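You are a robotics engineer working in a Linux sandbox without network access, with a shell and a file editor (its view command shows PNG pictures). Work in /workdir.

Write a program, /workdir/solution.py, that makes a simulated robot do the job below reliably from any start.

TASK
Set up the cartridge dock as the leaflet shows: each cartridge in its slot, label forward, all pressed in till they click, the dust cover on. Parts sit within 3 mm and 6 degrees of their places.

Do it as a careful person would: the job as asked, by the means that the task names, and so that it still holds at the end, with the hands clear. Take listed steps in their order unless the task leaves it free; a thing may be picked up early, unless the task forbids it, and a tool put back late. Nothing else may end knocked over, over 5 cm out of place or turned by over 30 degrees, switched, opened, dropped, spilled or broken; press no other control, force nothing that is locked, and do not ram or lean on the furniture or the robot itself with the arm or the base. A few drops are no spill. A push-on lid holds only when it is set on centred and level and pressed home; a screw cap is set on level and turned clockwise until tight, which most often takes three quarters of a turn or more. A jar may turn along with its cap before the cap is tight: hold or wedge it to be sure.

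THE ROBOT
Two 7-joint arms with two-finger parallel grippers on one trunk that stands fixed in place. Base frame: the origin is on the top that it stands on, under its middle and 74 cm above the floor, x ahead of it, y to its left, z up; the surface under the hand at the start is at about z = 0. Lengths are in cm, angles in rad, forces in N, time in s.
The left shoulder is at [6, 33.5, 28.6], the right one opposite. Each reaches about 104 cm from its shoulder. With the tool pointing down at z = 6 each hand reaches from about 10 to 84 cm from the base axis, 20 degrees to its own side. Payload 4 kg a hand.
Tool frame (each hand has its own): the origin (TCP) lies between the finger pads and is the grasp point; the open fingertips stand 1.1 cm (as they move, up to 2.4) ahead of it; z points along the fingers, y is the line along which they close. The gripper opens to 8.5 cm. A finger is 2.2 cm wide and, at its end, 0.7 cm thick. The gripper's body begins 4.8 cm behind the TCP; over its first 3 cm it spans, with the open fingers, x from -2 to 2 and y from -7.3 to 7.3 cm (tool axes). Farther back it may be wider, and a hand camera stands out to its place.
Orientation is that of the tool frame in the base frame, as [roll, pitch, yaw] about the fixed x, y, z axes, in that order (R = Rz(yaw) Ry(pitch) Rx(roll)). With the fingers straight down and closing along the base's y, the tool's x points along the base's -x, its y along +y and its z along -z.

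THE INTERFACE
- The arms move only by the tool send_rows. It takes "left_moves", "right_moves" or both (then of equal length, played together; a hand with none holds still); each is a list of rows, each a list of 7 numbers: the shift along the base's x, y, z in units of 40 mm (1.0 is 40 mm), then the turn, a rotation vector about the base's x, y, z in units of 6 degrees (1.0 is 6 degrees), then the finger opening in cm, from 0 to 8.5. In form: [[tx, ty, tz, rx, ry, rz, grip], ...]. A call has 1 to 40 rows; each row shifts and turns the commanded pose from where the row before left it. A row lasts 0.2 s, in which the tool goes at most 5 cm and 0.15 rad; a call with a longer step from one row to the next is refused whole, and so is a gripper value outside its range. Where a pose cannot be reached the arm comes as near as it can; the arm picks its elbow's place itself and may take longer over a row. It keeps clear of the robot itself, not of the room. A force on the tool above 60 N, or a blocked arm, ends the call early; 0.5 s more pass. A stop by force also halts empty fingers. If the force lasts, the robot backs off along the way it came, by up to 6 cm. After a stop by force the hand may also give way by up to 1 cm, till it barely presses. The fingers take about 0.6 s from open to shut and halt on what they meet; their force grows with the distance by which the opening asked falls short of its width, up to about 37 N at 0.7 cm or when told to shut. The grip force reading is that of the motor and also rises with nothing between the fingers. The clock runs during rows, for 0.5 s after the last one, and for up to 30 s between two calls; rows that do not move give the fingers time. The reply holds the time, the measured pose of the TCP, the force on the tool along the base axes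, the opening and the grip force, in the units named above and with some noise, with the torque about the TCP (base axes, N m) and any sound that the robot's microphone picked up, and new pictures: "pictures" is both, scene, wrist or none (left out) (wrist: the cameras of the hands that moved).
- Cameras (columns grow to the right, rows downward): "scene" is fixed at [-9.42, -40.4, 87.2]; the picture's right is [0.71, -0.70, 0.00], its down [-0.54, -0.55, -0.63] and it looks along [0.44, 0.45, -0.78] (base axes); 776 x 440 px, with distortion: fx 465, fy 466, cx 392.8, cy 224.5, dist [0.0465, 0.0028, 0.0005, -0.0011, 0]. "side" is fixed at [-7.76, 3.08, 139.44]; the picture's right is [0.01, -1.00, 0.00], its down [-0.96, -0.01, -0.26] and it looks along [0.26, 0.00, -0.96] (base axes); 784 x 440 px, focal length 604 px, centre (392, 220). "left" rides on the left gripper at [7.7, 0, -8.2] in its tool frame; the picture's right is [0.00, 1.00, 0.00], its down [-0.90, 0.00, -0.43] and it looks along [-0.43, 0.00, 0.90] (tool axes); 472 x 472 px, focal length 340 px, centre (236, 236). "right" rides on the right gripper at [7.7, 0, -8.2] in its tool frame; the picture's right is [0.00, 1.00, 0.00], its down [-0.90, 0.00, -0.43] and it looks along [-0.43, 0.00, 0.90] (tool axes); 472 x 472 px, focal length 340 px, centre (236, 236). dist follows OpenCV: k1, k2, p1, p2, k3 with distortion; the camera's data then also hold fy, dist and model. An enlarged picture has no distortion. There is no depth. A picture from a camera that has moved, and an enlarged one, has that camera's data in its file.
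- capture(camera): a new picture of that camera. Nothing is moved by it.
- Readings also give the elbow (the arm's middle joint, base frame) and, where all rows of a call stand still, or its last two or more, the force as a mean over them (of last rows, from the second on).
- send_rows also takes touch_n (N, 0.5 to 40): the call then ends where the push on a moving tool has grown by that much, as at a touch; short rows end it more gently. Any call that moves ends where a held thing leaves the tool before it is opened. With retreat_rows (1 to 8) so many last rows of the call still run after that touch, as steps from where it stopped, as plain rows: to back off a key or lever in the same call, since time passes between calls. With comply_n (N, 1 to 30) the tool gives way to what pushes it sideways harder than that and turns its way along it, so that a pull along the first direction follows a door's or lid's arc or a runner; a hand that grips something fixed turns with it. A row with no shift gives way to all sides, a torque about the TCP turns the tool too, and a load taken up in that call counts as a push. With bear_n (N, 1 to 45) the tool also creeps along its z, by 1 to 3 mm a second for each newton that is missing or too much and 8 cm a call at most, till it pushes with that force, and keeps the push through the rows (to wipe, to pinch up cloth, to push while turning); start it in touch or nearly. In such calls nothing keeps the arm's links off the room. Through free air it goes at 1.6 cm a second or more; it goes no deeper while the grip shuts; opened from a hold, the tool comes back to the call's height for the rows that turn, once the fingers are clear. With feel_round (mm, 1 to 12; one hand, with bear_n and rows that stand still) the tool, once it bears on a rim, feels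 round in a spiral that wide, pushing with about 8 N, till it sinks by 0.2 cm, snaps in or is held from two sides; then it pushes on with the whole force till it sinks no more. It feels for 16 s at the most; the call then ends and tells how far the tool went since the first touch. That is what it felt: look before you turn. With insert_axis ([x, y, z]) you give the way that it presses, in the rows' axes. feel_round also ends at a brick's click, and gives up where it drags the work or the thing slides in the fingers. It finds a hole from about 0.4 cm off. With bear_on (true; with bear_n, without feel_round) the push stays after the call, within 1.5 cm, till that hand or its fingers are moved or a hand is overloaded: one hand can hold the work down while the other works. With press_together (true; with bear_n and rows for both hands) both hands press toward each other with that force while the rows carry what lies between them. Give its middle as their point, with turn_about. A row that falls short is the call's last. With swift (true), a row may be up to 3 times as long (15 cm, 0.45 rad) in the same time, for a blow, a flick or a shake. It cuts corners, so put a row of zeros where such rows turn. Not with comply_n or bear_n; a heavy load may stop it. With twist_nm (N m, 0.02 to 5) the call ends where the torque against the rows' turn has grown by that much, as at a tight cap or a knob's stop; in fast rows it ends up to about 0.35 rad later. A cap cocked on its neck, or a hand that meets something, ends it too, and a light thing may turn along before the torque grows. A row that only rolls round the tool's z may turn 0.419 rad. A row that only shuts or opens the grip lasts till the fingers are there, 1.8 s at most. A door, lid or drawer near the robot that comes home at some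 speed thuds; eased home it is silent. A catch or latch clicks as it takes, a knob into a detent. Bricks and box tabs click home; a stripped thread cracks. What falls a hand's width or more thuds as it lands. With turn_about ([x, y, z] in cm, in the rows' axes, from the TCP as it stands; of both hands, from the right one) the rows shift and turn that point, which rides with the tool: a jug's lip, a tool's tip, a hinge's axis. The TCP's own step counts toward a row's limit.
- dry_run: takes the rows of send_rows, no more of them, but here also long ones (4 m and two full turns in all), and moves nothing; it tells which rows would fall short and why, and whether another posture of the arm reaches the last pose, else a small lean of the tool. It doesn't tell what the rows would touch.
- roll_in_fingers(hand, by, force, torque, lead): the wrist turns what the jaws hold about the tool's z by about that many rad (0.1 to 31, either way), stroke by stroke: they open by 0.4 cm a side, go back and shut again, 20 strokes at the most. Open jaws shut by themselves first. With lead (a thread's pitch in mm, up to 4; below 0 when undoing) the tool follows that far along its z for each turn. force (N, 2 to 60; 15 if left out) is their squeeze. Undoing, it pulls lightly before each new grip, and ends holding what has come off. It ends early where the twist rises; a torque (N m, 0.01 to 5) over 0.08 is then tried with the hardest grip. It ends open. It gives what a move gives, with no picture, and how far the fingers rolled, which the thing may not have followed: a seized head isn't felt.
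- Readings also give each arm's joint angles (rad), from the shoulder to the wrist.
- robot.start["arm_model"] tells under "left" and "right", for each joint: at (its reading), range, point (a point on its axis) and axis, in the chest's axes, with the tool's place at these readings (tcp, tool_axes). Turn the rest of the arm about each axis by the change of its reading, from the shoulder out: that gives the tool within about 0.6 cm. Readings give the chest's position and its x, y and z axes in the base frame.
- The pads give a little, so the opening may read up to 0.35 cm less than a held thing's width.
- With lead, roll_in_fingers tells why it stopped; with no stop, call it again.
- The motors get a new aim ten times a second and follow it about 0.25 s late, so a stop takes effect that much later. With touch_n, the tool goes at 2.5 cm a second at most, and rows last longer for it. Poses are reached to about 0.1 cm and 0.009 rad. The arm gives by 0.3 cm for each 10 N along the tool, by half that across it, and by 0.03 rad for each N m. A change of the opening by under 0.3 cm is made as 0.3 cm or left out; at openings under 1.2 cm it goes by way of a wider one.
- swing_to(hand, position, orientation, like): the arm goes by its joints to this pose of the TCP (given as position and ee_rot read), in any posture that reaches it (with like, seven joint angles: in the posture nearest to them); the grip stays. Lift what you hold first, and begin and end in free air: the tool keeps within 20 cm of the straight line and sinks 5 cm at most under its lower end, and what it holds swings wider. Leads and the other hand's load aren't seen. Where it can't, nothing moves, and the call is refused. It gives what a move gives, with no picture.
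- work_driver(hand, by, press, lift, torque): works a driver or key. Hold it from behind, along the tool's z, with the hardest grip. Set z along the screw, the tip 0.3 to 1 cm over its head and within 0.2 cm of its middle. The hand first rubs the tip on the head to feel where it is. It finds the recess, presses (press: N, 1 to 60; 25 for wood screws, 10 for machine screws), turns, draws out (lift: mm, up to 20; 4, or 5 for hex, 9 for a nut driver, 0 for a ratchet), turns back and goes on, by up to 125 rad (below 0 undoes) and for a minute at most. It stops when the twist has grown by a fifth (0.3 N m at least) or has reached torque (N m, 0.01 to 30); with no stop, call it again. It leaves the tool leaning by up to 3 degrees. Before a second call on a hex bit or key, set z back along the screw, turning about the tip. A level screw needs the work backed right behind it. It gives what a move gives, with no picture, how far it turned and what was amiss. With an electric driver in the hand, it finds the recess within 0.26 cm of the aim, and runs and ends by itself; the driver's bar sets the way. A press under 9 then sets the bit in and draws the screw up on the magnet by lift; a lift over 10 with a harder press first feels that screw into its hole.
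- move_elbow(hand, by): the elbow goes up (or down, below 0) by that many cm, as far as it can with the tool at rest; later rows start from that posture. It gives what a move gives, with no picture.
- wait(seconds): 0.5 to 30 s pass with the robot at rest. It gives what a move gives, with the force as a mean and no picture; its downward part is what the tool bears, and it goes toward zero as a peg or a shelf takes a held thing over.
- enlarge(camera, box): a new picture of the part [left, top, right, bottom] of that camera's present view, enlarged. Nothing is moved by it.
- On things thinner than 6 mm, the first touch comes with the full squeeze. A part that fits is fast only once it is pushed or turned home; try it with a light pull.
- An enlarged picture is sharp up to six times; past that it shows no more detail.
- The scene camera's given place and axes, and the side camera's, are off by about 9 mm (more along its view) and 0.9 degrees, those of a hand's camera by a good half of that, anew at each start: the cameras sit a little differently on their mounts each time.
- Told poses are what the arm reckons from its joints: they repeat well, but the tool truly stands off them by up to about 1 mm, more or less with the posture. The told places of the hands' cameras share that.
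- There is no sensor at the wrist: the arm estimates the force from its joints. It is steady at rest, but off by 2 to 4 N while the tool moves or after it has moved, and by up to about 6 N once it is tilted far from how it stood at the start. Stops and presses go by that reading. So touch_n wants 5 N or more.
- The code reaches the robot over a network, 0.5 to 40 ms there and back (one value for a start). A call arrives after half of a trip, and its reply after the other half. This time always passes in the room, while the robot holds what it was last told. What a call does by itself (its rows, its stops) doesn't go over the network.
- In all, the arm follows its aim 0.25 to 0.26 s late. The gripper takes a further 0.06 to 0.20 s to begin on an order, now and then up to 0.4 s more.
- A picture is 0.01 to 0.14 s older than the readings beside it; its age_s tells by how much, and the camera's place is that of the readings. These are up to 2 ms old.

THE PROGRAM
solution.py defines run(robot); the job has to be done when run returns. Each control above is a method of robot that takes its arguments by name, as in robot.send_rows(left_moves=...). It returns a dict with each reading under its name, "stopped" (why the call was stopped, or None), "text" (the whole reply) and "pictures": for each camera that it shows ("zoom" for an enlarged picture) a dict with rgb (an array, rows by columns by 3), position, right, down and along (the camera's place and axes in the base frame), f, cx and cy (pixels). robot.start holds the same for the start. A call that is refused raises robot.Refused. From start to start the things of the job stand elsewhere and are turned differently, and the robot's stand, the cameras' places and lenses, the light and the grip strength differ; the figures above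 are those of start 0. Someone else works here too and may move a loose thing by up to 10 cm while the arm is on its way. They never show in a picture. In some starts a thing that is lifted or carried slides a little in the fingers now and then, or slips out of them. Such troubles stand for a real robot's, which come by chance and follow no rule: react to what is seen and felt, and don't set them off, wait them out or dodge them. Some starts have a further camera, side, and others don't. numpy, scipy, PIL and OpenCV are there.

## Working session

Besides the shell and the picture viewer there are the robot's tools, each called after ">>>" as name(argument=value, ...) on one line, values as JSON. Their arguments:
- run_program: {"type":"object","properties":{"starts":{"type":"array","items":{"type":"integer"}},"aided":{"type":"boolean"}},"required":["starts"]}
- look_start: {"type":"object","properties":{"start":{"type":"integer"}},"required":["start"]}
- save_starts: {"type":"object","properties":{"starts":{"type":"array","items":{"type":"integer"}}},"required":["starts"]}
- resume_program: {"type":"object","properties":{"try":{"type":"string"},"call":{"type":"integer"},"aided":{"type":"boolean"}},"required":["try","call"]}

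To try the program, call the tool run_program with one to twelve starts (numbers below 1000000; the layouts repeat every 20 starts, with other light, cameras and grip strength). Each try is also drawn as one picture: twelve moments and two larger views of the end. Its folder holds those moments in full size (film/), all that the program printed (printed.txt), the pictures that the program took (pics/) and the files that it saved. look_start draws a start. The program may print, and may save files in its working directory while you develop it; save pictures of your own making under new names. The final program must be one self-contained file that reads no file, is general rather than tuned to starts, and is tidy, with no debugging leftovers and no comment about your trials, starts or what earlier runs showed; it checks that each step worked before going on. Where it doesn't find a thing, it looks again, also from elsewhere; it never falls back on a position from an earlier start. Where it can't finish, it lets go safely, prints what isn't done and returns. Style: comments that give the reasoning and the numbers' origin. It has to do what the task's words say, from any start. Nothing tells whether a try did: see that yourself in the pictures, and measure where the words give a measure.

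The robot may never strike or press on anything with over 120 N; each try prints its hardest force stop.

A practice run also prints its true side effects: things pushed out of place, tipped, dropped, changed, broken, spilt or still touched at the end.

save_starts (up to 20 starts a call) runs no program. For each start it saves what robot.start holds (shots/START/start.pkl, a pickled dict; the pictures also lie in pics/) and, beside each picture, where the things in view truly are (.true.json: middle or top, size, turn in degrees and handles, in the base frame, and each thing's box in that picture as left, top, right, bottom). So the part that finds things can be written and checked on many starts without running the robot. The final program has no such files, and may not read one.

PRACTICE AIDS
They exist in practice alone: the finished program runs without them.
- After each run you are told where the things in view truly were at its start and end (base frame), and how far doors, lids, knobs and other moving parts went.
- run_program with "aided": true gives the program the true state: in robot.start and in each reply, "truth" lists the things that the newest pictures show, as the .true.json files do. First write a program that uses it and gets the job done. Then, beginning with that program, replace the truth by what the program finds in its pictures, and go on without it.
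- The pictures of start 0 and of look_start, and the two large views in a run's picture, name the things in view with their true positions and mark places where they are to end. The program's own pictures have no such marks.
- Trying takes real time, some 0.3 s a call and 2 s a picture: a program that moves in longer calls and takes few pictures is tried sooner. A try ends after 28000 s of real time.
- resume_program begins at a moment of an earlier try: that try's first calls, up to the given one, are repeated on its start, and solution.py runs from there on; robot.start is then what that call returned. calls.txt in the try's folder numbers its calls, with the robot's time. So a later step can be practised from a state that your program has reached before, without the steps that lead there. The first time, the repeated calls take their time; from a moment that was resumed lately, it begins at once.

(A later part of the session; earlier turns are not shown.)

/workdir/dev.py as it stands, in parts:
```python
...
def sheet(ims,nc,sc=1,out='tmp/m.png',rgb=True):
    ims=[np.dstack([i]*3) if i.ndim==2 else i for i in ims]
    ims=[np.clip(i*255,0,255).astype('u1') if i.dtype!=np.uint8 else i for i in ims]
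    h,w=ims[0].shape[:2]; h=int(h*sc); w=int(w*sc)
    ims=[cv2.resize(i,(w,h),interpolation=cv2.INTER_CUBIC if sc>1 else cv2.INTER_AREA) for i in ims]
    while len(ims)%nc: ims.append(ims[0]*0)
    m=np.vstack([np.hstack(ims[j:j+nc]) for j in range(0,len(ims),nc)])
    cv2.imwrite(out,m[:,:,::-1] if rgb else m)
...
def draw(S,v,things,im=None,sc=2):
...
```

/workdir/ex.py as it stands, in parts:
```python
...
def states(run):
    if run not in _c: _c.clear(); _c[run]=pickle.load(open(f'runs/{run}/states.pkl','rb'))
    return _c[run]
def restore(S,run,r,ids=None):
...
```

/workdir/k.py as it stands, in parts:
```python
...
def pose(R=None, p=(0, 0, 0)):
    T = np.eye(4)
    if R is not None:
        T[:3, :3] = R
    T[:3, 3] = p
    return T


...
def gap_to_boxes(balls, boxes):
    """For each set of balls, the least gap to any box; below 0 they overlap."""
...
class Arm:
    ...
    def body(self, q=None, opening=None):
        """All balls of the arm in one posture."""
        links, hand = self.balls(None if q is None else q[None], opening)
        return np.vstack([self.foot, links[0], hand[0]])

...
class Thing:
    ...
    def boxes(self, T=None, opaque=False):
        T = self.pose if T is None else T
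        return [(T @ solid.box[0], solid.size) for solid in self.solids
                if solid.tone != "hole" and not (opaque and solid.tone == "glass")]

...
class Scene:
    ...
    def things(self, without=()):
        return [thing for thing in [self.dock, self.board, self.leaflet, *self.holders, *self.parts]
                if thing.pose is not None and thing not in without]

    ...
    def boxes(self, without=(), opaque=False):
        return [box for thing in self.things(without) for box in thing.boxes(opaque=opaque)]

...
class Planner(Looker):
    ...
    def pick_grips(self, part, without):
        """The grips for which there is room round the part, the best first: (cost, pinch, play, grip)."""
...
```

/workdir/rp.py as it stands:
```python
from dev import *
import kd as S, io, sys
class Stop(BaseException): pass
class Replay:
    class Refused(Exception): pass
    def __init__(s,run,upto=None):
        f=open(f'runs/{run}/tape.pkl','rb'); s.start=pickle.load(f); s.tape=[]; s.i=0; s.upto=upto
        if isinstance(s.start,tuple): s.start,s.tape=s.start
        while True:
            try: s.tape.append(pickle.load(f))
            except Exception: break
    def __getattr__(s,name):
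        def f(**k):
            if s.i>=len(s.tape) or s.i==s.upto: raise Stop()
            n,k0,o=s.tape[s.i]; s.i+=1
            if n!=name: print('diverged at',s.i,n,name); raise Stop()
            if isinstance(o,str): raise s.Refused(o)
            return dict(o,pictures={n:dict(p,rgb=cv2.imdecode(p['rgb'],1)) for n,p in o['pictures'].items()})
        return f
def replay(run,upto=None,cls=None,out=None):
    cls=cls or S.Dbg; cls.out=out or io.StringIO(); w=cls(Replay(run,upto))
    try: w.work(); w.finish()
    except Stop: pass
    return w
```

```bash
cd /workdir; cat src/00_head.py src/10_geom.py src/30_body.py src/45_things.py
```

```text
import contextlib
import functools
import itertools

import cv2
import numpy as np
from scipy import ndimage
from scipy.spatial.distance import cdist
from scipy.spatial.transform import Rotation as Rot

# ----------------------------------------------------------------------------- geometry
# Poses are 4 x 4 matrices, lengths are in cm, and angles are in degrees unless they are joint angles.
X, Y, Z = np.eye(3)


def unit(v):
    v = np.asarray(v, float)
    return v / (np.linalg.norm(v, axis=-1, keepdims=True) + 1e-12)


def cross(a, b):
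    """As np.cross, which is slow on small arrays."""
    return a[..., [1, 2, 0]] * b[..., [2, 0, 1]] - a[..., [2, 0, 1]] * b[..., [1, 2, 0]]


def pose(R=None, p=(0, 0, 0)):
    T = np.eye(4)
    if R is not None:
        T[:3, :3] = R
    T[:3, 3] = p
    return T


def shift(v):
    return pose(None, v)


def turn(axis, degrees):
    return pose(Rot.from_rotvec(unit(axis) * np.radians(degrees)).as_matrix())


def twist(d):
    """A small change of pose: a shift in cm, then a rotation vector in rad."""
    return pose(Rot.from_rotvec(d[3:6]).as_matrix(), d[:3])


def frame(y, z, p=(0, 0, 0)):
    """The pose at p with this z axis and with its y axis as near to y as can be."""
    z = unit(z)
    x = unit(cross(y, z))
    return pose(np.column_stack([x, cross(z, x), z]), p)


def apply(T, points):
    return np.asarray(points, float) @ T[:3, :3].T + T[:3, 3]


def angle_between(a, b):
    return float(np.degrees(np.arccos(np.clip(unit(a) @ unit(b), -1, 1))))


def apart(A, B):
    """How far two poses differ, in cm and in degrees."""
    cosine = (np.trace(A[:3, :3].T @ B[:3, :3]) - 1) / 2
    return float(np.linalg.norm(A[:3, 3] - B[:3, 3])), float(np.degrees(np.arccos(np.clip(cosine, -1, 1))))


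def circle(count):
    angles = np.arange(count) * 2 * np.pi / count
    return np.column_stack([np.cos(angles), np.sin(angles)])


def corners(centre, size):
    return np.array(centre, float) + np.array(list(itertools.product((-.5, .5), repeat=3))) * size


# ----------------------------------------------------------------------------- clearance
# What moves is a set of balls (x, y, z, radius); what stands still is a list of boxes (pose, size).
def tip_ahead(opening):
    """How far the fingertips stand ahead of the TCP: they ride on 5.7 cm links, 1.1 cm open, 2.4 cm shut."""
    return float(np.sqrt(5.7 ** 2 - (opening / 2 - 0.55) ** 2) - 3.28)


def string_of_balls(a, b, radius, count):
    return [[*p, radius] for p in np.linspace(a, b, count)]


FINGER_BALLS = 45      # each finger's share of hand_balls: 29 for its blade, then 16 for its links
COARSE = np.r_[6:FINGER_BALLS:2, FINGER_BALLS + 6:2 * FINGER_BALLS:2, 2 * FINGER_BALLS:105]     # enough for wide gaps


@functools.lru_cache(maxsize=None)
def hand_balls(opening):
    """The hand in its tool frame, traced from pictures that one hand took of the other."""
    y, tip = opening / 2, tip_ahead(opening)
    finger = [[x, y + dy, tip - 0.1, 0.1] for x in (-1, 0, 1) for dy in (0.1, 0.58)]
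    finger += [[x, y + 0.34, tip - z, 0.34] for x in (-0.76, 0, 0.76) for z in (0.4, 1.0, 1.7, 2.5, 3.4)]
    finger += [[x, y + 0.9, tip - z, 0.42] for x in (-0.4, 0.4) for z in (1.1, 1.9, 2.8, 3.7)]
    for x in (-1, 1):
        finger += string_of_balls((0.8 * x, y + 2.3, tip - 5.1), (0.8 * x, 5.7 + min(y, 2) / 3, -6.8 - y / 2), 0.75, 4)
        finger += string_of_balls((0.9 * x, y + 0.8, tip - 4.5), (1.3 * x, 1.3, -8.5), 0.75, 4)
    palm = [[0, -1, -6.7, 1.9], [0, 1, -6.7, 1.9], [0, -2.4, -8.6, 2.1], [0, 2.4, -8.6, 2.1], [-4.3, 0, -10, 2.3]]
    wrist = string_of_balls((0, 0, -12.5), (0, 0, -24.5), 4.1, 5)
    cameras = [[8, 0, -9.6, 2], [5.3, 0, -11.4, 1]] + string_of_balls((5.8, -3, -15.6), (5.8, 3, -15.6), 2.3, 3)
    return np.vstack([finger, np.array(finger) * [1, -1, 1, 1], palm, wrist, cameras])


def place_balls(T, balls):
    """The balls at each of the poses T."""
    centres = balls[:, :3] @ np.swapaxes(T[..., :3, :3], -1, -2) + T[..., None, :3, 3]
    return np.concatenate([centres, np.broadcast_to(balls[:, 3:], centres.shape[:-1] + (1,))], axis=-1)


def link_balls(joints):
    """Upper arm and forearm; their housings are 4.6 cm in radius and bulge to 6.2 cm at the joints."""
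    shoulder, elbow, wrist = joints[:, None, 1], joints[:, None, 3], joints[:, None, 5]
    s = np.linspace(0, 1, 9)[:, None]
    centres = np.concatenate([shoulder + s * (elbow - shoulder), elbow + s[1:] * (wrist - elbow)], axis=1)
    radii = np.array([6.2, 5.6, 5, 5, 5, 5, 5, 5.6, 6.2, 5.6, 5, 4.6, 4.4, 4.4, 4.6, 5.2, 5.8])
    return np.concatenate([centres, np.tile(radii[:, None], (len(joints), 1, 1))], axis=2)


def gap_to_boxes(balls, boxes):
    """For each set of balls, the least gap to any box; below 0 they overlap."""
    centres, distance = np.ascontiguousarray(balls[..., :3].reshape(-1, 3).T), 99.0
    for T, size in boxes:
        out = np.abs(T[:3, :3].T @ (centres - T[:3, 3:])) - np.reshape(size, (3, 1)) / 2
        distance = np.minimum(distance, np.sqrt((np.maximum(out, 0) ** 2).sum(axis=0)) + np.minimum(out.max(axis=0), 0))
    return (distance - balls[..., 3].ravel()).reshape(balls.shape[:-1]).min(axis=-1)


def gap_to_balls(balls, others):
    """For each set of balls, the least gap to any of the other balls."""
    distance = (cdist(others[:, :3], balls[..., :3].reshape(-1, 3)) - others[:, 3:]).min(axis=0)
    return (distance.reshape(balls.shape[:-1]) - balls[..., 3]).min(axis=-1)


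def block(x, y, z):
    """The upright box that spans these ranges."""
    return shift(np.mean([x, y, z], axis=1)), np.ptp([x, y, z], axis=1)


# The work cell round the robot's stand, at its tightest: the wall ahead, the wall on the right, the shelf
# with its lamp, and the foot of the camera mast between the arms.
TABLE = block((-50, 100), (-100, 100), (-20, 0))
ROOM = [block((69, 99), (-99, 99), (0, 199)), block((-99, 99), (-99, -61.5), (0, 199)),
        block((47, 99), (-99, 99), (72, 199)), block((-5, 5), (-5, 5), (0, 8)), block((-11, 7.5), (-2.8, 2.8), (7, 11.5))]
MAST = np.array(string_of_balls((-1, 0, 10), (-17, 0, 78), 2.6, 24))


# ----------------------------------------------------------------------------- the things of the job
# All sizes were measured in enlarged hand-camera pictures and by closing the fingers on the parts.
class Solid:
    """A convex piece of a thing, in one material: a box with rounded edges, or a cylinder round z."""

    def __init__(self, centre, size, tone, bevel=0.0, cylinder=False):
        self.tone, self.size = tone, np.array(size, float)
        self.box = shift(centre), self.size
        if cylinder:
            vertices = [(*p, z) for p in circle(32) * size[0] / 2 for z in (-size[2] / 2, size[2] / 2)]
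        else:
            signs, inner = corners((0, 0, 0), 2), corners((0, 0, 0), self.size - 2 * np.asarray(bevel))
            outwards = unit(list(itertools.product((0, 1), repeat=3))[1:])
            vertices = (inner[:, None] + signs[:, None] * outwards * bevel).reshape(-1, 3)
        self.vertices = np.unique(np.round(vertices, 4), axis=0) + centre
        # Spots on the surface, about half a centimetre apart; each normal is as long as its spot's area.
        spots, normals = [], []
        for axis, sign in itertools.product(range(3), (-1, 1)):
            counts = np.clip(np.round(self.size / 0.5), 1, 12).astype(int)
            counts[axis] = 1
            face = (np.indices(counts).reshape(3, -1).T + 0.5) / counts - 0.5
            face[:, axis] = sign / 2
            spots.append(face * self.size)
            normals += [sign * np.eye(3)[axis] * np.delete(self.size, axis).prod() / len(face)] * len(face)
        spots, normals = np.vstack(spots), np.array(normals)
        if cylinder:
            spots[:, :2] = unit(spots[:, :2]) * np.abs(spots[:, :2]).max(axis=1, keepdims=True)
            side = normals[:, 2] == 0
            normals[side, :2] = unit(spots[side, :2]) * np.linalg.norm(normals[side], axis=1, keepdims=True)
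        wanted = np.linalg.norm(normals, axis=1) > 0
        self.spots, self.normals = spots[wanted] + centre, normals[wanted]
        # Each face reaches to the middle of the rounding at its edges.
        self.faces = [(normal, corners(centre, self.size - 0.6 * np.asarray(bevel))[corners((0, 0, 0), 2) @ normal > 0])
                      for normal in (X, -X, Y, -Y, Z, -Z)]
        if cylinder:
            self.faces = [(normal, self.vertices[(self.vertices - centre) @ normal > 0]) for normal in (Z, -Z)]


QUARTER_TURNS = [pose(R) for R in Rot.create_group("O").as_matrix().round()]


class Thing:
    """A thing made of solids, the first being its body, and of flat marks on that body."""

    def __init__(self, name, solids, marks=(), outlined=1):
        self.name, self.solids, self.marks = name, solids, marks
        self.body = solids[0]
        self.outlined = solids[:outlined]       # the solids whose outlines give its pose
        for mark in marks:
            if mark.tone != "pit":
                bare = gap_to_boxes(np.pad(self.body.spots, ((0, 0), (0, 1)))[:, None], [mark.box]) > 0.15
                self.body.spots, self.body.normals = self.body.spots[bare], self.body.normals[bare]
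        # The turns that leave the body's outline as it is; the other solids and the marks tell them apart.
        self.twins = np.array([T for T in QUARTER_TURNS if np.allclose(np.abs(T[:3, :3]) @ self.body.size, self.body.size)])
        self.vertices = np.vstack([solid.vertices for solid in solids])
        self.pose = None        # where it is believed to be
        self.views = []         # the pictures that this belief rests on

    def boxes(self, T=None, opaque=False):
        T = self.pose if T is None else T
        return [(T @ solid.box[0], solid.size) for solid in self.solids
                if solid.tone != "hole" and not (opaque and solid.tone == "glass")]

    def lowest(self, T):
        return (self.vertices @ np.swapaxes(T[..., 2:3, :3], -1, -2))[..., 0].min(axis=-1) + T[..., 2, 3]


BOARD_TOP, HOLDER_TOP, DECK = 0.9, 2.0, 4.3
# The dock's frame lies in the middle of its deck, with x to the back and y to the left.
SLOTS = [(x, 2.4 + y, 0) for x in (2.3, -2.3) for y in (5.4, 0, -5.4)]
LINK, SHAFT, RIM = (3.0, -9.4, 0), (-2.8, -9.4, 0), (0, 2.4, 0)


def make_dock():
    holes = [Solid(slot, (1.08, 3.48, 0), "hole") for slot in SLOTS] + [Solid(LINK, (0.53, 1.28, 0), "hole")]
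    rim = [Solid(np.add(RIM, (5.05 * side, 0, 0.25)), (0.3, 17.9, 0.5), None) for side in (-1, 1)]
    rim += [Solid(np.add(RIM, (0, 8.8 * side, 0.25)), (10.4, 0.3, 0.5), None) for side in (-1, 1)]
    # As the light falls, the white ends at the deck's top face or takes in its sides; so both are outlined.
    deck = [Solid((0, 0, -depth / 2), (12, 24, depth), "white", (0.9, 0.9, 0.05)) for depth in (0.1, 1.5)]
    return Thing("dock", [*deck, *holes, *rim, Solid((0, 0, -2.45), (12, 24, 1.9), None),
                          Solid(np.add(SHAFT, 0.6 * Z), (0.6, 0.6, 1.2), None)], outlined=9)


def make_board():
    return Thing("board", [Solid((0, 0, -BOARD_TOP / 2), (32, 66, BOARD_TOP), "board")])


def make_leaflet():
    """An A3 sheet on a stand; its frame lies in the middle of the foot of its face, with z up the face."""
    return Thing("leaflet", [Solid((0, 0, 14.85), (0, 42, 29.7), "white"), Solid((3.2, 0, 14.85), (6, 42, 29.7), None)])


def make_holder(size):
    return Thing("holder", [Solid((0, 0, (BOARD_TOP - HOLDER_TOP) / 2), (*size, HOLDER_TOP - BOARD_TOP), "black")])


class Pinch:
    """Two opposite faces of a part for the fingers to close on, with the grips (tool poses) that do so."""

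    def __init__(self, T, section, width, cost=0):
        """T lies midway between the faces, with y across them; section is their size along its x and z."""
        self.width, self.area, self.cost = width, section[0] * section[1], cost
        counts = np.ceil(np.array(section) / 0.25).astype(int)
        cells = ((np.indices(counts).reshape(2, -1).T + 0.5) / counts - 0.5) * section
        self.spots = apply(T, np.insert(cells, 1, 0, axis=1))
        grips = []
        for angle in range(0, 360, 15):
            R = turn(Y, angle)
            across, deep = np.abs(R[:3:2, :3:2]) @ section / 2
            reach = int(max(across - 0.4, 0) / 0.5)
            grips += [T @ R @ shift((i * 0.5, 0, depth - deep - tip_ahead(width)))
                      for i in range(-reach, reach + 1) for depth in (0.7, 1.0, 1.3, 1.7, 2.1, 2.5)]
        grips = np.vstack([grips, grips @ turn(Z, 180)])
        self.grips = grips[self.contact(grips)[0] > 0.25]

    def contact(self, grips):
        """For each grip: the area under a pad (2.2 by 3.7 cm) as a share of a good one, and that area's middle."""
        local = (self.spots - grips[:, None, :3, 3]) @ grips[:, :3, :3]
        under = (np.abs(local[..., 0]) < 1.1) & (np.abs(local[..., 2] - tip_ahead(self.width) + 1.9) < 1.8)
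        share = under.mean(axis=1) * self.area / min(self.area, 4)
        return np.minimum(share, 1), under @ self.spots / np.maximum(under.sum(axis=1, keepdims=True), 1)


class Part(Thing):
    """A thing that goes on to the dock. Its frame lies in the middle of its body and is turned as in the dock."""

    def __init__(self, name, solids, marks, outlined, pinches, place, travel, turns=(0,), clicks=True, shows_to="other"):
        super().__init__(name, solids, marks, outlined)
        self.pinches, self.clicks = pinches, clicks
        # Which hand's camera can measure it between the fingers. Those hide the knob from the side and the
        # stick altogether, while the hand's own camera sees the flat things too much edge-on.
        self.shows_to = shows_to
        self.goals = [shift(place) @ turn(Z, angle) for angle in turns]     # in the dock's frame
        self.travel = travel    # how far it sinks from the first touch till it is home
        self.middle = (self.vertices.min(axis=0) + self.vertices.max(axis=0)) / 2
        self.balls = np.array([[*(T[:3, 3] + size * share), 0.5] for T, size in self.boxes(np.eye(4))
                               for share in itertools.product(*(np.linspace(-0.5, 0.5, int(n / 2.5) + 2) for n in size))])
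        self.hint = None        # where to look first while its pose is not known
        self.arm = None         # the arm that holds it
        self.seat = None        # its pose in the dock's frame, once it is home
        self.misses = 0         # presses that did not bring it home
        self.setbacks = 0
        self.taken_at = 0       # the count of setbacks when it was last picked up


def plug_pinches(body, plug):
    """Across the faces, across the edges, or from the top to the plug's end; 1.5 mm of each edge is rounded."""
    x, y, z = body
    return [Pinch(turn(Z, 90), (y - 0.3, z - 0.3), x), Pinch(np.eye(4), (x - 0.3, z - 0.3), y),
            Pinch(shift(-plug[2] / 2 * Z) @ turn(X, 90), plug[:2], z + plug[2], cost=3)]


def make_parts():
    """The parts in the leaflet's order: the back row, the front row, the link stick, the knob, the cover."""
    parts = []
    body, plug = (1.6, 4.2, 4.2), (1.0, 3.4, 1.4)
    pinches = plug_pinches(body, plug)
    for colour, slot in zip(("purple", "yellow", "green", "red", "blue", "orange"), SLOTS):
        label, strip = Solid((-0.8, 0, 0), (0, 3.4, 3.2), "pale"), Solid((-0.35, 0, 2.1), (0.4, 3.4, 0), "pale")
        parts.append(Part(colour + " cartridge", [Solid((0, 0, 0), body, colour, 0.15), Solid(-2.8 * Z, plug, "black")],
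                          [label, strip], 2, pinches, slot + 2.1 * Z, 1.4))
    body, plug = (0.9, 1.8, 3.2), (0.45, 1.2, 1.4)
    parts.append(Part("link stick", [Solid((0, 0, 0), body, "pink", 0.15), Solid(-2.3 * Z, plug, "metal")], [], 1,
                      plug_pinches(body, plug), LINK + 1.6 * Z, 1.4, shows_to=None))
    # The knob has a round hole and no pointer, so it may go on at any turn.
    pinches = [Pinch(turn(Z, yaw), (0.8, 1.8), 2.7) for yaw in range(0, 180, 20)] + [Pinch(turn(X, 90), (2, 2), 1.8)]
    parts.append(Part("knob", [Solid((0, 0, 0), (2.7, 2.7, 1.8), "black", cylinder=True)], [Solid(-0.9 * Z, (0.4, 0.4, 0), "pit")],
                      1, pinches, SHAFT + 1.0 * Z, 1.1, range(0, 360, 20), shows_to="own"))
    # The cover's body is its handle; its clear box stands inside the dock's rim.
    parts.append(Part("dust cover", [Solid((0, 0, 0), (1.4, 3.6, 2), "black", 0.3), Solid(-3.4 * Z, (9.6, 17, 4.8), "glass")],
                      [], 2, [Pinch(turn(Z, 90), (3.1, 1.7), 1.4)], RIM + 5.8 * Z, 0.5, (0, 180), clicks=False))
    return parts
```

```bash
cd /workdir; ls runs/016_start32 runs/016_start32/film | head -40; python ex.py 016_start32; cat d7.py; cat dev.py | head -80
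```

```text
runs/016_start32:
calls.txt
film
film.png
log.txt
pics
printed.txt
solution.py
tape.pkl

runs/016_start32/film:
00_0s.png
01_38s.png
02_77s.png
03_117s.png
04_165s.png
05_232s.png
06_331s.png
07_466s.png
08_641s.png
09_750s.png
10_879s.png
11_1001s.png
016_start32 60 622 622 MB 440
from ex import *
import k as S
X=[]
for run in sys.argv[1:]:
  for r in states(run)['recs']:
    if r['kind']!='grip' or r['at_dock'] or 'cartridge' not in r['part']: continue
    row=[]
    for eo in (None,False,True):
        w,V,P=restore(S,run,r); p=P[r['part']]; t=r['truth'][tkey(p.name)]
        if eo is not None: w.measure_grip(p.arm,V[0],eo)
        e=S.apply(p.pose,p.middle)-t['centre']; row+=[np.linalg.norm(e),abs(e@V[0].tool[:3,1])]
    X.append(row)
print(len(X)); print(np.percentile(X,[50,75,90,97,100],axis=0).T)
import pickle,json,glob,cv2,numpy as np
from scipy.spatial.transform import Rotation as Rot
np.set_printoptions(precision=3,suppress=True,linewidth=170)
def load(s): return pickle.load(open(f'shots/{s}/start.pkl','rb'))
def truth(s):
    T={}
    for f in glob.glob(f'shots/{s}/pics/*.true.json'):
        for t in json.load(open(f))['things']: T[t['name'].replace(' design cartridge','')]=t
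    return T
def ray(p,uv):
    K=np.array([[p['f'],0,p['cx']],[0,p.get('fy',p['f']),p['cy']],[0,0,1]])
    x=cv2.undistortPoints(np.array([[uv]],float),K,np.array(p.get('dist',np.zeros(5)),float))[0,0]
    return x[0]*p['right']+x[1]*p['down']+p['along']
def hit(p,uv,val,ax=2):
    d=ray(p,uv); return p['position']+d*(val-p['position'][ax])/d[ax]
def fk(m,q):
    R=np.eye(3); t=np.zeros(3); P=[]
    for a,pt,q0,qi in zip(m['axis'],m['point'],m['at'],q):
        pt=np.array(pt); P.append(R@pt+t)
        r=Rot.from_rotvec(np.array(a)/np.linalg.norm(a)*(qi-q0)).as_matrix()
        t=R@(pt-r@pt)+t; R=R@r
    P.append(R@np.array(m['tcp'])+t)
    return np.array(P)+[0,0,28.59],R@np.array(m['tool_axes']).T
def data(s):
    d=pickle.load(open(sorted(glob.glob(f'runs/*_start{s}/data.pkl'))[0],'rb'))
    for v in d['views']: v['rgb']=cv2.imdecode(v['rgb'],1)
    return d
def sheet(ims,nc,sc=1,out='tmp/m.png',rgb=True):
    ims=[np.dstack([i]*3) if i.ndim==2 else i for i in ims]
    ims=[np.clip(i*255,0,255).astype('u1') if i.dtype!=np.uint8 else i for i in ims]
    h,w=ims[0].shape[:2]; h=int(h*sc); w=int(w*sc)
    ims=[cv2.resize(i,(w,h),interpolation=cv2.INTER_CUBIC if sc>1 else cv2.INTER_AREA) for i in ims]
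    while len(ims)%nc: ims.append(ims[0]*0)
    m=np.vstack([np.hstack(ims[j:j+nc]) for j in range(0,len(ims),nc)])
    cv2.imwrite(out,m[:,:,::-1] if rgb else m)
def views(s,S,d=None):
    d=d or data(s); arms={n:S.Arm(n,d['start']) for n in('left','right')}; arms['left'].other,arms['right'].other=arms['right'],arms['left']
    V={}
    for a in arms.values(): a.white=np.array([228.,203,193])
    for v in d['views']:
        for n,a in arms.items(): a.q,a.tool,a.gap=v['q'][n],v['T'][n],v['gap'][n]
        V[v['name']]=S.View(v,arms[v['hand']]); V[v['name']].name=v['name']
    return V,arms,d['truth']
def draw(S,v,things,im=None,sc=2):
    im=cv2.resize(np.ascontiguousarray(v.rgb),None,fx=sc,fy=sc,interpolation=cv2.INTER_CUBIC) if im is None else im
    for t,T in things:
        if T is None: continue
        for s in list(t.solids)+list(t.marks):
            P=S.apply(T,s.vertices)
            if v.depth(P).min()<1.5: continue
            h=cv2.convexHull((((v.project(P)+.5)*sc-.5)*8).astype('i4'))
            cv2.polylines(im,[h],True,(0,255,255) if s is t.body else (255,255,0),1,cv2.LINE_AA,3)
    return im
def crop(S,v,things,c,half=6,n=300):
    u=v.project(np.array(c)[None])[0]; r=half*v.f/v.depth(np.array(c)); sc=n/2/r
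    im=draw(S,v,things,sc=sc); return cv2.getRectSubPix(im,(n,n),tuple(map(float,(u+.5)*sc)))
```

```bash
cd /workdir; cat src/60_scene.py
```

```text
# ----------------------------------------------------------------------------- finding things
def table_grid(step, z):
    """Points over all of the table that the hands can reach."""
    x, y = np.meshgrid(np.arange(4, 66, step), np.arange(-59, 60, step), indexing="ij")
    return np.stack([x, y, np.full(x.shape, z)], axis=-1)


def unexplained(view, things):
    """The pixels of a view that show neither the robot nor one of these things; the bare deck counts as free."""
    mask = np.ones_like(view.clear)
    solids = [(thing.pose @ solid.box[0], solid.size, thing.name == "dock" and solid is thing.body)
              for thing in things for solid in thing.solids if solid.tone != "glass"]
    for T, size, free in sorted(solids + [(*box, False) for box in ROOM[3:]], key=lambda solid: solid[0][2, 3]):
        points = apply(T, corners((0, 0, 0), np.add(size, -0.2 if free else 0.2)))
        if view.depth(points).min() > 1:
            view.paint(mask, points, int(free))
    return mask & view.clear


def match_plan(views, tone, z, step, weight, radius, yaws, known=()):
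    """Lays a pattern, weight(x, y), on the views as seen from above at the height z.

    Gives the best score at each grid point (1 is a full match), and the poses that go with them.
    """
    grid = table_grid(step, z)
    total, count = np.zeros((2,) + grid.shape[:2], np.float32)
    for view in views:
        pixels = view.project(grid)
        seen = view.sample(unexplained(view, known), pixels)
        total += seen * (2 * view.sample(view.tone(tone), pixels) - 1)
        count += seen
    plan, n = total / np.maximum(count, 1), int(radius / step)
    around = np.stack([*np.mgrid[-n:n + 1, -n:n + 1] * step, np.zeros((2 * n + 1,) * 2)], axis=-1)
    scores = []
    for yaw in yaws:
        kernel = weight(*np.moveaxis(apply(turn(Z, -yaw), around), -1, 0)[:2]).astype(np.float32)
        scores.append(cv2.filter2D(plan, -1, kernel / np.abs(kernel).sum(), borderType=cv2.BORDER_CONSTANT))
    best = np.argmax(scores, axis=0)
    return np.max(scores, axis=0), lambda i: shift(grid.reshape(-1, 3)[i]) @ turn(Z, yaws[best.flat[i]])


def beyond(x, y, size):
    """How far points lie outside a rectangle round the origin; below 0 they are inside."""
    return np.maximum(np.abs(x) - size[0] / 2, np.abs(y) - size[1] / 2)


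def blobs(views, masks, part, count):
    """The places on and over the table where the views agree on a patch of the part's material."""
    grid = np.array([table_grid(0.7, z) for z in np.arange(0.7, 11.5, 0.7)])
    total, seen = np.zeros((2,) + grid.shape[:3], np.float32)
    for view, mask in zip(views, masks):
        width = 0.3 * part.body.size.max() * view.f / max(view.eye[2] - 2, 12) / 4
        patch = cv2.resize(ramp(view.tone(part.body.tone), 0.5, 1) * mask, None, fx=0.25, fy=0.25, interpolation=cv2.INTER_AREA)
        response = cv2.GaussianBlur(patch, (0, 0), width) - cv2.GaussianBlur(patch, (0, 0), 2.5 * width)
        pixels = view.project(grid)
        there = view.sample(view.clear, pixels)
        total += there * np.sqrt(np.maximum(view.sample(response, (pixels - 1.5) / 4), 0))
        seen += there
    score = total / (seen + 0.7)
    tops = np.flatnonzero((score == ndimage.maximum_filter(score, (9, 7, 7))) & (score > 0.1))
    return grid.reshape(-1, 3)[tops[np.argsort(-score.flat[tops])[:count]]]


# Poses to start a fit from: each face up, level or leaning by 30 degrees, at every 15 degrees round.
ATTITUDES = np.array([turn(Z, yaw) @ lean @ face for face in (np.eye(4), turn(X, 90), turn(Y, 90))
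                      for lean in (np.eye(4), turn(X, 30), turn(X, -30), turn(Y, 30), turn(Y, -30))
                      for yaw in range(0, 180, 15)])


def unlike(part, poses, count):
    """The first few poses whose bodies point in different directions, by 25 degrees or more."""
    size = part.body.size
    axes = poses[:, :3, :3][..., np.abs(np.log(size / np.median(size))) > 0.1]
    chosen, left = [], np.ones(len(poses), bool)
    while left.any() and len(chosen) < count:
        chosen.append(left.argmax())
        left &= np.abs((axes * axes[chosen[-1]]).sum(axis=1)).min(axis=1) < 0.9
    return poses[chosen]


class Scene:
    """What is known of the things on the table."""

    def __init__(self):
        self.parts, self.holders = make_parts(), []
        self.dock, self.board, self.leaflet = make_dock(), make_board(), make_leaflet()

    def things(self, without=()):
        return [thing for thing in [self.dock, self.board, self.leaflet, *self.holders, *self.parts]
                if thing.pose is not None and thing not in without]

    def loose(self):
        return [part for part in self.parts if part.seat is None and part.arm is None]

    def boxes(self, without=(), opaque=False):
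        return [box for thing in self.things(without) for box in thing.boxes(opaque=opaque)]

    def near(self, place, distance, without=(), opaque=False):
        ball = np.append(place, 0)[None]
        return [box for box in self.boxes(without, opaque) if gap_to_boxes(ball, [box]) < distance]

    def blockers(self, thing, T):
        """The boxes that may hide a part of this thing from a camera above."""
        return self.near(T[:3, 3], 6 + np.linalg.norm(thing.vertices, axis=1).max(), (thing, self.board), opaque=True)

    def move_dock(self, T):
        self.dock.pose = T
        for part in self.parts:
            if part.seat is not None:
                part.pose = T @ part.seat

    def find_dock(self, views):
        """The white deck with its six slots, which lie off its middle and so tell which way round it stands."""
        def pattern(x, y):
            slot = np.min([beyond(x - sx, y - sy, (1.1, 3.5)) for sx, sy, _ in SLOTS], axis=0) < 0
            out = beyond(x, y, self.dock.body.size)
            return np.select([slot, out < 0, out < 2], [-3, 1, -1])

        scores, place = match_plan(views, "white", DECK, 0.4, pattern, 17, np.arange(0, 360, 5))
        return place(scores.argmax()) if scores.max() > 0.3 else None

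    def follow_dock(self, views, T=None, reaches=(0.6, 0.4, 0.2, 0.15)):
        """The dock stands loose, so its pose is measured anew before it is used. Tells whether it was there."""
        T = self.dock.pose if T is None else T
        blockers = [(T @ np.linalg.solve(self.dock.pose, box[0]), box[1]) if part.seat is not None else box
                    for part in self.parts if part.pose is not None for box in part.boxes(opaque=True)]
        T = fit(self.dock, T, views, reaches, blockers, FLAT)
        share, count = support(self.dock, T, views, blockers)
        if share > 0.5 and count > 30:
            self.move_dock(T)
        return share > 0.5 and count > 30

    def find_board(self, views):
        def pattern(x, y):
            out = beyond(x, y, self.board.body.size)
            return -np.sign(out) * (np.abs(out) < 3)

        scores, place = match_plan(views, "board", BOARD_TOP, 0.6, pattern, 42, np.arange(-90, 90, 3))
        self.board.pose = fit(self.board, place(scores.argmax()), views, (1.5, 0.8, 0.4, 0.2), self.dock.boxes(), FLAT)

    def off_board(self, place):
        """How far a place lies outside the board's edge; below 0 it is on the board."""
        return beyond(*apply(np.linalg.inv(self.board.pose), place)[:2], self.board.body.size)

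    def find_leaflet(self, views):
        """It stands beyond the board and leans back by 27 degrees."""
        poses = np.array([shift((x, y, 0)) @ turn(Y, 27) for x in np.arange(46, 56, 2) for y in np.arange(-30, 40, 2)])
        gain, seen = evidence(self.leaflet, poses, views)
        T = fit(self.leaflet, poses[(gain + seen / 2).argmax()], views, (3, 3, 2, 1.5, 0.8, 0.4), free=FLAT)
        self.leaflet.pose = T if support(self.leaflet, T, views)[0] > 0.3 else None

    def find_holders(self, views):
        """The black frames that are fixed square on the board: one size for cartridges and one for the stick."""
        # What was taken for a holder and now lies within a lying part was that part's plug.
        lying = [box for part in self.loose() if part.pose is not None and part.pose[2, 2] < 0.7 for box in part.boxes()]
        self.holders = [holder for holder in self.holders if not self.missing(holder, views)
                        and gap_to_boxes(np.append(holder.pose[:3, 3] - 0.4 * Z, 0)[None], lying) > 0]
        yaw = np.degrees(np.arctan2(self.board.pose[1, 0], self.board.pose[0, 0]))
        for size in ((2.8, 4.8), (1.9, 2.8)):
            def pattern(x, y):
                out = beyond(x, y, size)
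                return np.select([out < -0.9, out < -0.7, out < 0, out < 0.7], [-1, 0, 1, -0.5])

            known = self.things((self.board, self.leaflet))
            scores, place = match_plan(views, "black", HOLDER_TOP, 0.2, pattern, 3.6, (yaw, yaw + 90), known)
            tops = np.flatnonzero((scores == ndimage.maximum_filter(scores, 13)) & (scores > 0.15))
            for top in tops[np.argsort(-scores.flat[tops])][:12]:
                holder, T = make_holder(size), place(top)
                if self.off_board(T[:3, 3]) < -1 and all(apart(T, other.pose)[0] > 2.5 for other in self.holders):
                    blockers = self.blockers(holder, T)
                    T = fit(holder, T, views, (0.5, 0.3, 0.2), blockers, free=(0, 1))
                    share, count = support(holder, T, views, blockers)
                    if share > 0.5 and count > 40 and evidence(holder, T[None], views, blockers)[0][0] > 0:
                        holder.pose = T
                        self.holders.append(holder)

    def missing(self, thing, views):
        """Whether the views show the thing's place plainly, and the thing is not there."""
        (gain,), (seen,) = evidence(thing, thing.pose[None], views, self.blockers(thing, thing.pose))
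        return seen > 0.6 * np.sort(thing.body.size)[:2].prod() and gain < -0.8 * seen

    def settle(self, part, views, blockers):
        """A part that lies all but level on the board or the table does so exactly, which the pictures can't tell."""
        T = part.pose
        up = max(np.vstack([T[:3, :3].T, -T[:3, :3].T]), key=lambda axis: axis[2])
        level = pose(Rot.align_vectors([Z], [up])[0].as_matrix() @ T[:3, :3], T[:3, 3])
        drop = part.lowest(level) - BOARD_TOP * (self.off_board(T[:3, 3]) < 0)
        if angle_between(up, Z) < 4.5 and abs(drop) < 0.3:
            part.pose = fit(part, shift(-drop * Z) @ level, views, (0.3, 0.2, 0.15), blockers, FLAT)

    def turn_right(self, part, T, views, blockers):
        """Of the poses that give the same outline, the one that the plug, label or hole speaks for."""
        poses = T @ part.twins
        gain, seen = evidence(part, poses, views, blockers)
        # Where the pictures leave it open, the part is taken to stand upright, and turned as in the dock.
        score = gain + seen.max() * (0.004 * poses[:, 2, 2] + 0.002 * poses[:, :3, 0] @ self.dock.pose[:3, 0])
        return poses[(score - 99 * (part.lowest(poses) < -1.5)).argmax()]

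    def rate(self, part, T, views, blockers):
        """How well a pose explains the views; 0 if the part is not plainly there."""
        (gain,), (seen,) = evidence(part, T[None], views, blockers)
        share, count = support(part, T, views, blockers)
        return (gain + seen / 2) * share if share > 0.45 and count > 15 and gain > 0 and part.lowest(T) > -0.7 else 0

    def examine(self, part, centre, views):
        """The best pose for a part near this centre, and its rating."""
        blockers = self.blockers(part, shift(centre))
        nearest = sorted(views, key=lambda view: view.depth(centre))[:4]
        # A rough match of the colours comes first: the attitudes in turn with the place.
        for step in (0.7, 0.35):
            poses = (shift(centre) @ ATTITUDES[:, None] @ part.twins).reshape(-1, 4, 4)
            gain = evidence(part, poses, nearest)[0] + 3 * poses[:, 2, 2] - 99 * (part.lowest(poses) < -1.5)
            poses = poses[np.argsort(-gain)]
            level = np.abs(poses[:, 2, :3]).max(axis=1) > 0.99
            poses = np.vstack([unlike(part, poses[level], 3), unlike(part, poses[~level], 3)])
            poses = np.array([shift(d) for d in itertools.product((-step, 0, step), repeat=3)]) @ poses[:, None]
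            gain = evidence(part, poses.reshape(-1, 4, 4), nearest)[0].reshape(len(poses), -1)
            poses = poses[np.arange(len(poses)), gain.argmax(axis=1)]
            centre = poses[gain.max(axis=1).argmax(), :3, 3]
        poses = [fit(part, T, views, (0.8,), blockers, free=(0, 1, 2)) for T in poses]
        if part.pose is not None and np.linalg.norm(part.pose[:3, 3] - centre) < 2:
            poses.append(part.pose)
        best, rating = None, 0
        for T in poses:
            T = self.turn_right(part, fit(part, T, views, (0.8, 0.6, 0.5, 0.4), blockers), views, blockers)
            T = fit(part, T, views, (0.3, 0.2, 0.2), blockers)
            if (new := self.rate(part, T, views, blockers)) > rating:
                best, rating = T, new
        return best, rating

    def search(self, part, views):
        """Looks for a part all over these views. Gives the likely places if it was not found."""
        black = part.body.tone == "black"
        known = [thing for thing in self.things((part, self.board)) if black or thing in self.parts]
        centres = list(blobs(views, [unexplained(view, known) for view in views], part, 4 if black else 2))
        # The leaflet shows the parts as well.
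        drawn = self.leaflet.boxes() if self.leaflet.pose is not None else []
        centres = [centre for centre in centres if gap_to_boxes(np.append(centre, 0.4)[None], drawn) > 0]
        if part.pose is not None:
            centres.sort(key=lambda centre: np.linalg.norm(centre - part.pose[:3, 3]) > 2.5)
            if not self.missing(part, views):
                centres = [centre for centre in centres if np.linalg.norm(centre - part.pose[:3, 3]) < 2.5][:1]
                centres.append(part.pose[:3, 3])
        found, solid = [], [TABLE, *self.boxes((part,))]
        for centre in centres:
            showing = [view for view in views if view.sees(centre + corners((0, 0, 0), 2)).mean() > 0.3]
            T, rating = self.examine(part, centre, showing) if len(showing) > 1 else (None, 0)
            # A true find rests on something.
            if (rating and gap_to_boxes(np.append(T[:3, 3], 0.2)[None], drawn) > 0
                    and gap_to_boxes(np.pad(apply(T, part.vertices), ((0, 0), (0, 1))), solid) < 0.7):
                found.append((rating / len(showing), T, showing))
                if part.pose is not None and apart(T, part.pose)[0] < 1:
                    break
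        if found:
            _, part.pose, part.views = max(found, key=lambda find: find[0])
            return []
        if part.pose is not None and self.missing(part, views):
            part.pose, part.hint = None, part.pose[:3, 3]
        return centres

    def review(self, views, target=None):
        """Brings the loose parts up to date, all of them or those round a target. Gives places for the unfound."""
        # Black things come last, as plugs and holders have to be told from them; the cover's handle before the knob.
        places = {}
        for black in (False, True):
            for part in self.loose()[::-1]:
                if (part.body.tone == "black") == black and (
                        target is None or part.pose is None or np.linalg.norm(part.pose[:3, 3] - target) < 11
                        or self.missing(part, views)):
                    places[part] = self.search(part, views)
            if not black:
                self.find_holders(views)
        return places
```

```bash
cd /workdir; cat ex.py; cat > d8.py <<'E'
from ex import *
import k as S
from dev import *
run='016_start32'
R=states(run)['recs']
print([(r['kind'],r.get('part')) for r in R][-16:])
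r=[r for r in R if r['kind']=='review'][-1]
w,V,P=restore(S,run,r)
k=P['knob']; print(k.pose)
print(w.scene.board.pose[:3,3], [ (h.pose[:3,3].round(1),h.body.size) for h in w.scene.holders])
for t in w.scene.things((k,)): print(t.name, t.pose[:3,3].round(1), S.gap_to_boxes(np.append(k.pose[:3,3],0)[None], t.boxes()))
print(len(w.pick_grips(k,())))
sheet([draw(S,v,[(t,t.pose) for t in w.scene.things()],sc=1) for v in V],len(V),1)
E
python d8.py
```

```text
# replays a run with its own program and stores the state at chosen steps
import sys,importlib.util,io,pickle,copy,resource
from dev import *
import rp
def module(run):
    sp=importlib.util.spec_from_file_location('old',f'runs/{run}/solution.py'); m=importlib.util.module_from_spec(sp); sp.loader.exec_module(m); return m
def rawview(v): return v.raw
def extract(run):
    O=module(run); recs=[]; views=[]
    def state(s,kind,vs,**k):
        sc=s.scene
        recs.append(dict(kind=kind,n=s.n,views=[v.id for v in vs],poses={t.name:t.pose for t in sc.things() if t.name!='holder'},holders=[(h.body.size[:2],h.pose) for h in sc.holders],
            seats={p.name:p.seat for p in sc.parts},truth=copy.deepcopy(s.truth),arms={a.name:dict(offset=a.offset,mount=a.mount,white=a.white,q=a.q,tool=a.tool,gap=a.gap,grip=a.grip,held=a.held and a.held.name,pinch=a.held and a.held.pinches.index(a.pinch)) for a in s.arms},**k))
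    class D(O.Dbg):
        def snap(s,arm):
            v=super().snap(arm); v.id=len(views); p=s.robot.tape[s.robot.i-1][2]['pictures'][arm.name]
            views.append(dict(p,hand=arm.name,n=s.n,q={a.name:a.q for a in s.arms},T={a.name:a.tool for a in s.arms},gap={a.name:a.gap for a in s.arms})); return v
        def measure_grip(s,arm,view,**k):
            state(s,'grip',[view],part=arm.held.name,hand=arm.name,at_dock=sys._getframe(1).f_code.co_name!='take'); return super().measure_grip(arm,view,**k)
        def confirm(s,part,view):
            state(s,'confirm',[view]+list(part.views),part=part.name); return super().confirm(part,view)
    D.out=io.StringIO(); w=D(rp.Replay(run)); sc=w.scene
    fd=sc.follow_dock; rv=sc.review
    def follow(vs,*a): state(w,'dock',vs); return fd(vs,*a)
    def review(vs,target=None): state(w,'review',vs,target=target); return rv(vs,target)
    sc.follow_dock=follow; sc.review=review
    import contextlib
    try:
        with contextlib.redirect_stdout(D.out): w.work(); w.finish()
    except rp.Stop: pass
    pickle.dump(dict(start=w.robot.start,recs=recs,views=views),open(f'runs/{run}/states.pkl','wb'))
    print(run,len(recs),w.robot.i,len(w.robot.tape),'MB',resource.getrusage(0).ru_maxrss//1024)
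class Bot:
    class Refused(Exception): pass
    def __init__(s,st): s.start=st
_c={}
def states(run):
    if run not in _c: _c.clear(); _c[run]=pickle.load(open(f'runs/{run}/states.pkl','rb'))
    return _c[run]
def restore(S,run,r,ids=None):
    d=states(run); w=S.Worker(Bot(d['start'])); sc=w.scene; P={p.name:p for p in sc.parts}
    for t in [sc.dock,sc.board,sc.leaflet,*sc.parts]: t.pose=r['poses'].get(t.name)
    for p in sc.parts: p.seat=r['seats'][p.name]
    for size,T in r['holders']: h=S.make_holder(size); h.pose=T; sc.holders.append(h)
    for a in w.arms:
        x=r['arms'][a.name]; a.correct(x['offset']); a.mount,a.white=x['mount'],x['white']
    V=[]
    for i in r['views'] if ids is None else ids:
        v=d['views'][i]
        for a in w.arms: a.q,a.tool,a.gap=v['q'][a.name],v['T'][a.name],v['gap'][a.name]
        V.append(S.View(dict(v,rgb=cv2.imdecode(v['rgb'],1)),w.left if v['hand']=='left' else w.right))
    for a in w.arms:
        x=r['arms'][a.name]; a.q,a.tool,a.gap,a.grip=x['q'],x['tool'],x['gap'],x['grip']
        if x['held']: a.held=P[x['held']]; a.held.arm=a; a.pinch=a.held.pinches[x['pinch']]
    return w,V,P
def tkey(n): return {'knob':'selector knob','dock':'cartridge dock'}.get(n,n.replace(' cartridge',' design cartridge'))
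if __name__=='__main__':
    for run in sys.argv[1:]: extract(run)
[('confirm', 'link stick'), ('confirm', 'link stick'), ('dock', None), ('review', None), ('review', None), ('review', None), ('review', None), ('review', None), ('review', None), ('review', None), ('review', None), ('review', None), ('review', None), ('review', None), ('review', None), ('review', None)]
[[  1.      0.004   0.005  19.811]
 [ -0.004   1.      0.004 -24.624]
 [ -0.005  -0.004   1.      1.785]
 [  0.      0.      0.      1.   ]]
[32.476  2.997  0.9  ] [(array([ 22.1, -14.4,   2. ]), array([2.8, 4.8, 1.1])), (array([22.1, 20.5,  2. ]), array([2.8, 4.8, 1.1])), (array([30.6, 23. ,  2. ]), array([2.8, 4.8, 1.1])), (array([22.2, 12. ,  2. ]), array([2.8, 4.8, 1.1])), (array([ 30.6, -16.9,   2. ]), array([2.8, 4.8, 1.1])), (array([22.1, -5.9,  2. ]), array([2.8, 4.8, 1.1])), (array([22.,  3.,  2.]), array([1.9, 2.8, 1.1])), (array([ 19.8, -25. ,   2. ]), array([1.9, 2.8, 1.1]))]
dock [36.1  3.   4.3] 18.682036934599655
board [32.5  3.   0.9] 0.8854550391384772
leaflet [50.4  3.1  0. ] 31.375155821870862
holder [ 22.1 -14.4   2. ] 8.842835990927037
holder [22.1 20.5  2. ] 42.733033496826145
holder [30.6 23.   2. ] 46.93734170926686
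holder [22.2 12.   2. ] 34.23000808745409
holder [ 30.6 -16.9   2. ] 10.801130266687482
holder [22.1 -5.9  2. ] 16.32828982890854
holder [22.  3.  2.] 26.26175855222524
holder [ 19.8 -25.    2. ] -0.21454496086152242
purple cartridge [38.3 10.8  6.4] 37.834735730787706
yellow cartridge [38.3  5.4  6.4] 33.17905775847969
green cartridge [38.4  0.   6.4] 28.78458823159572
red cartridge [33.7 10.8  6.4] 35.905959729482696
blue cartridge [33.7  5.4  6.4] 30.961598634715568
orange cartridge [33.8 -0.   6.4] 26.19777158346122
link stick [39.1 -6.4  5.9] 25.687703921388177
dust cover [39.5 31.9  6.7] 50.16795555282067
0
```

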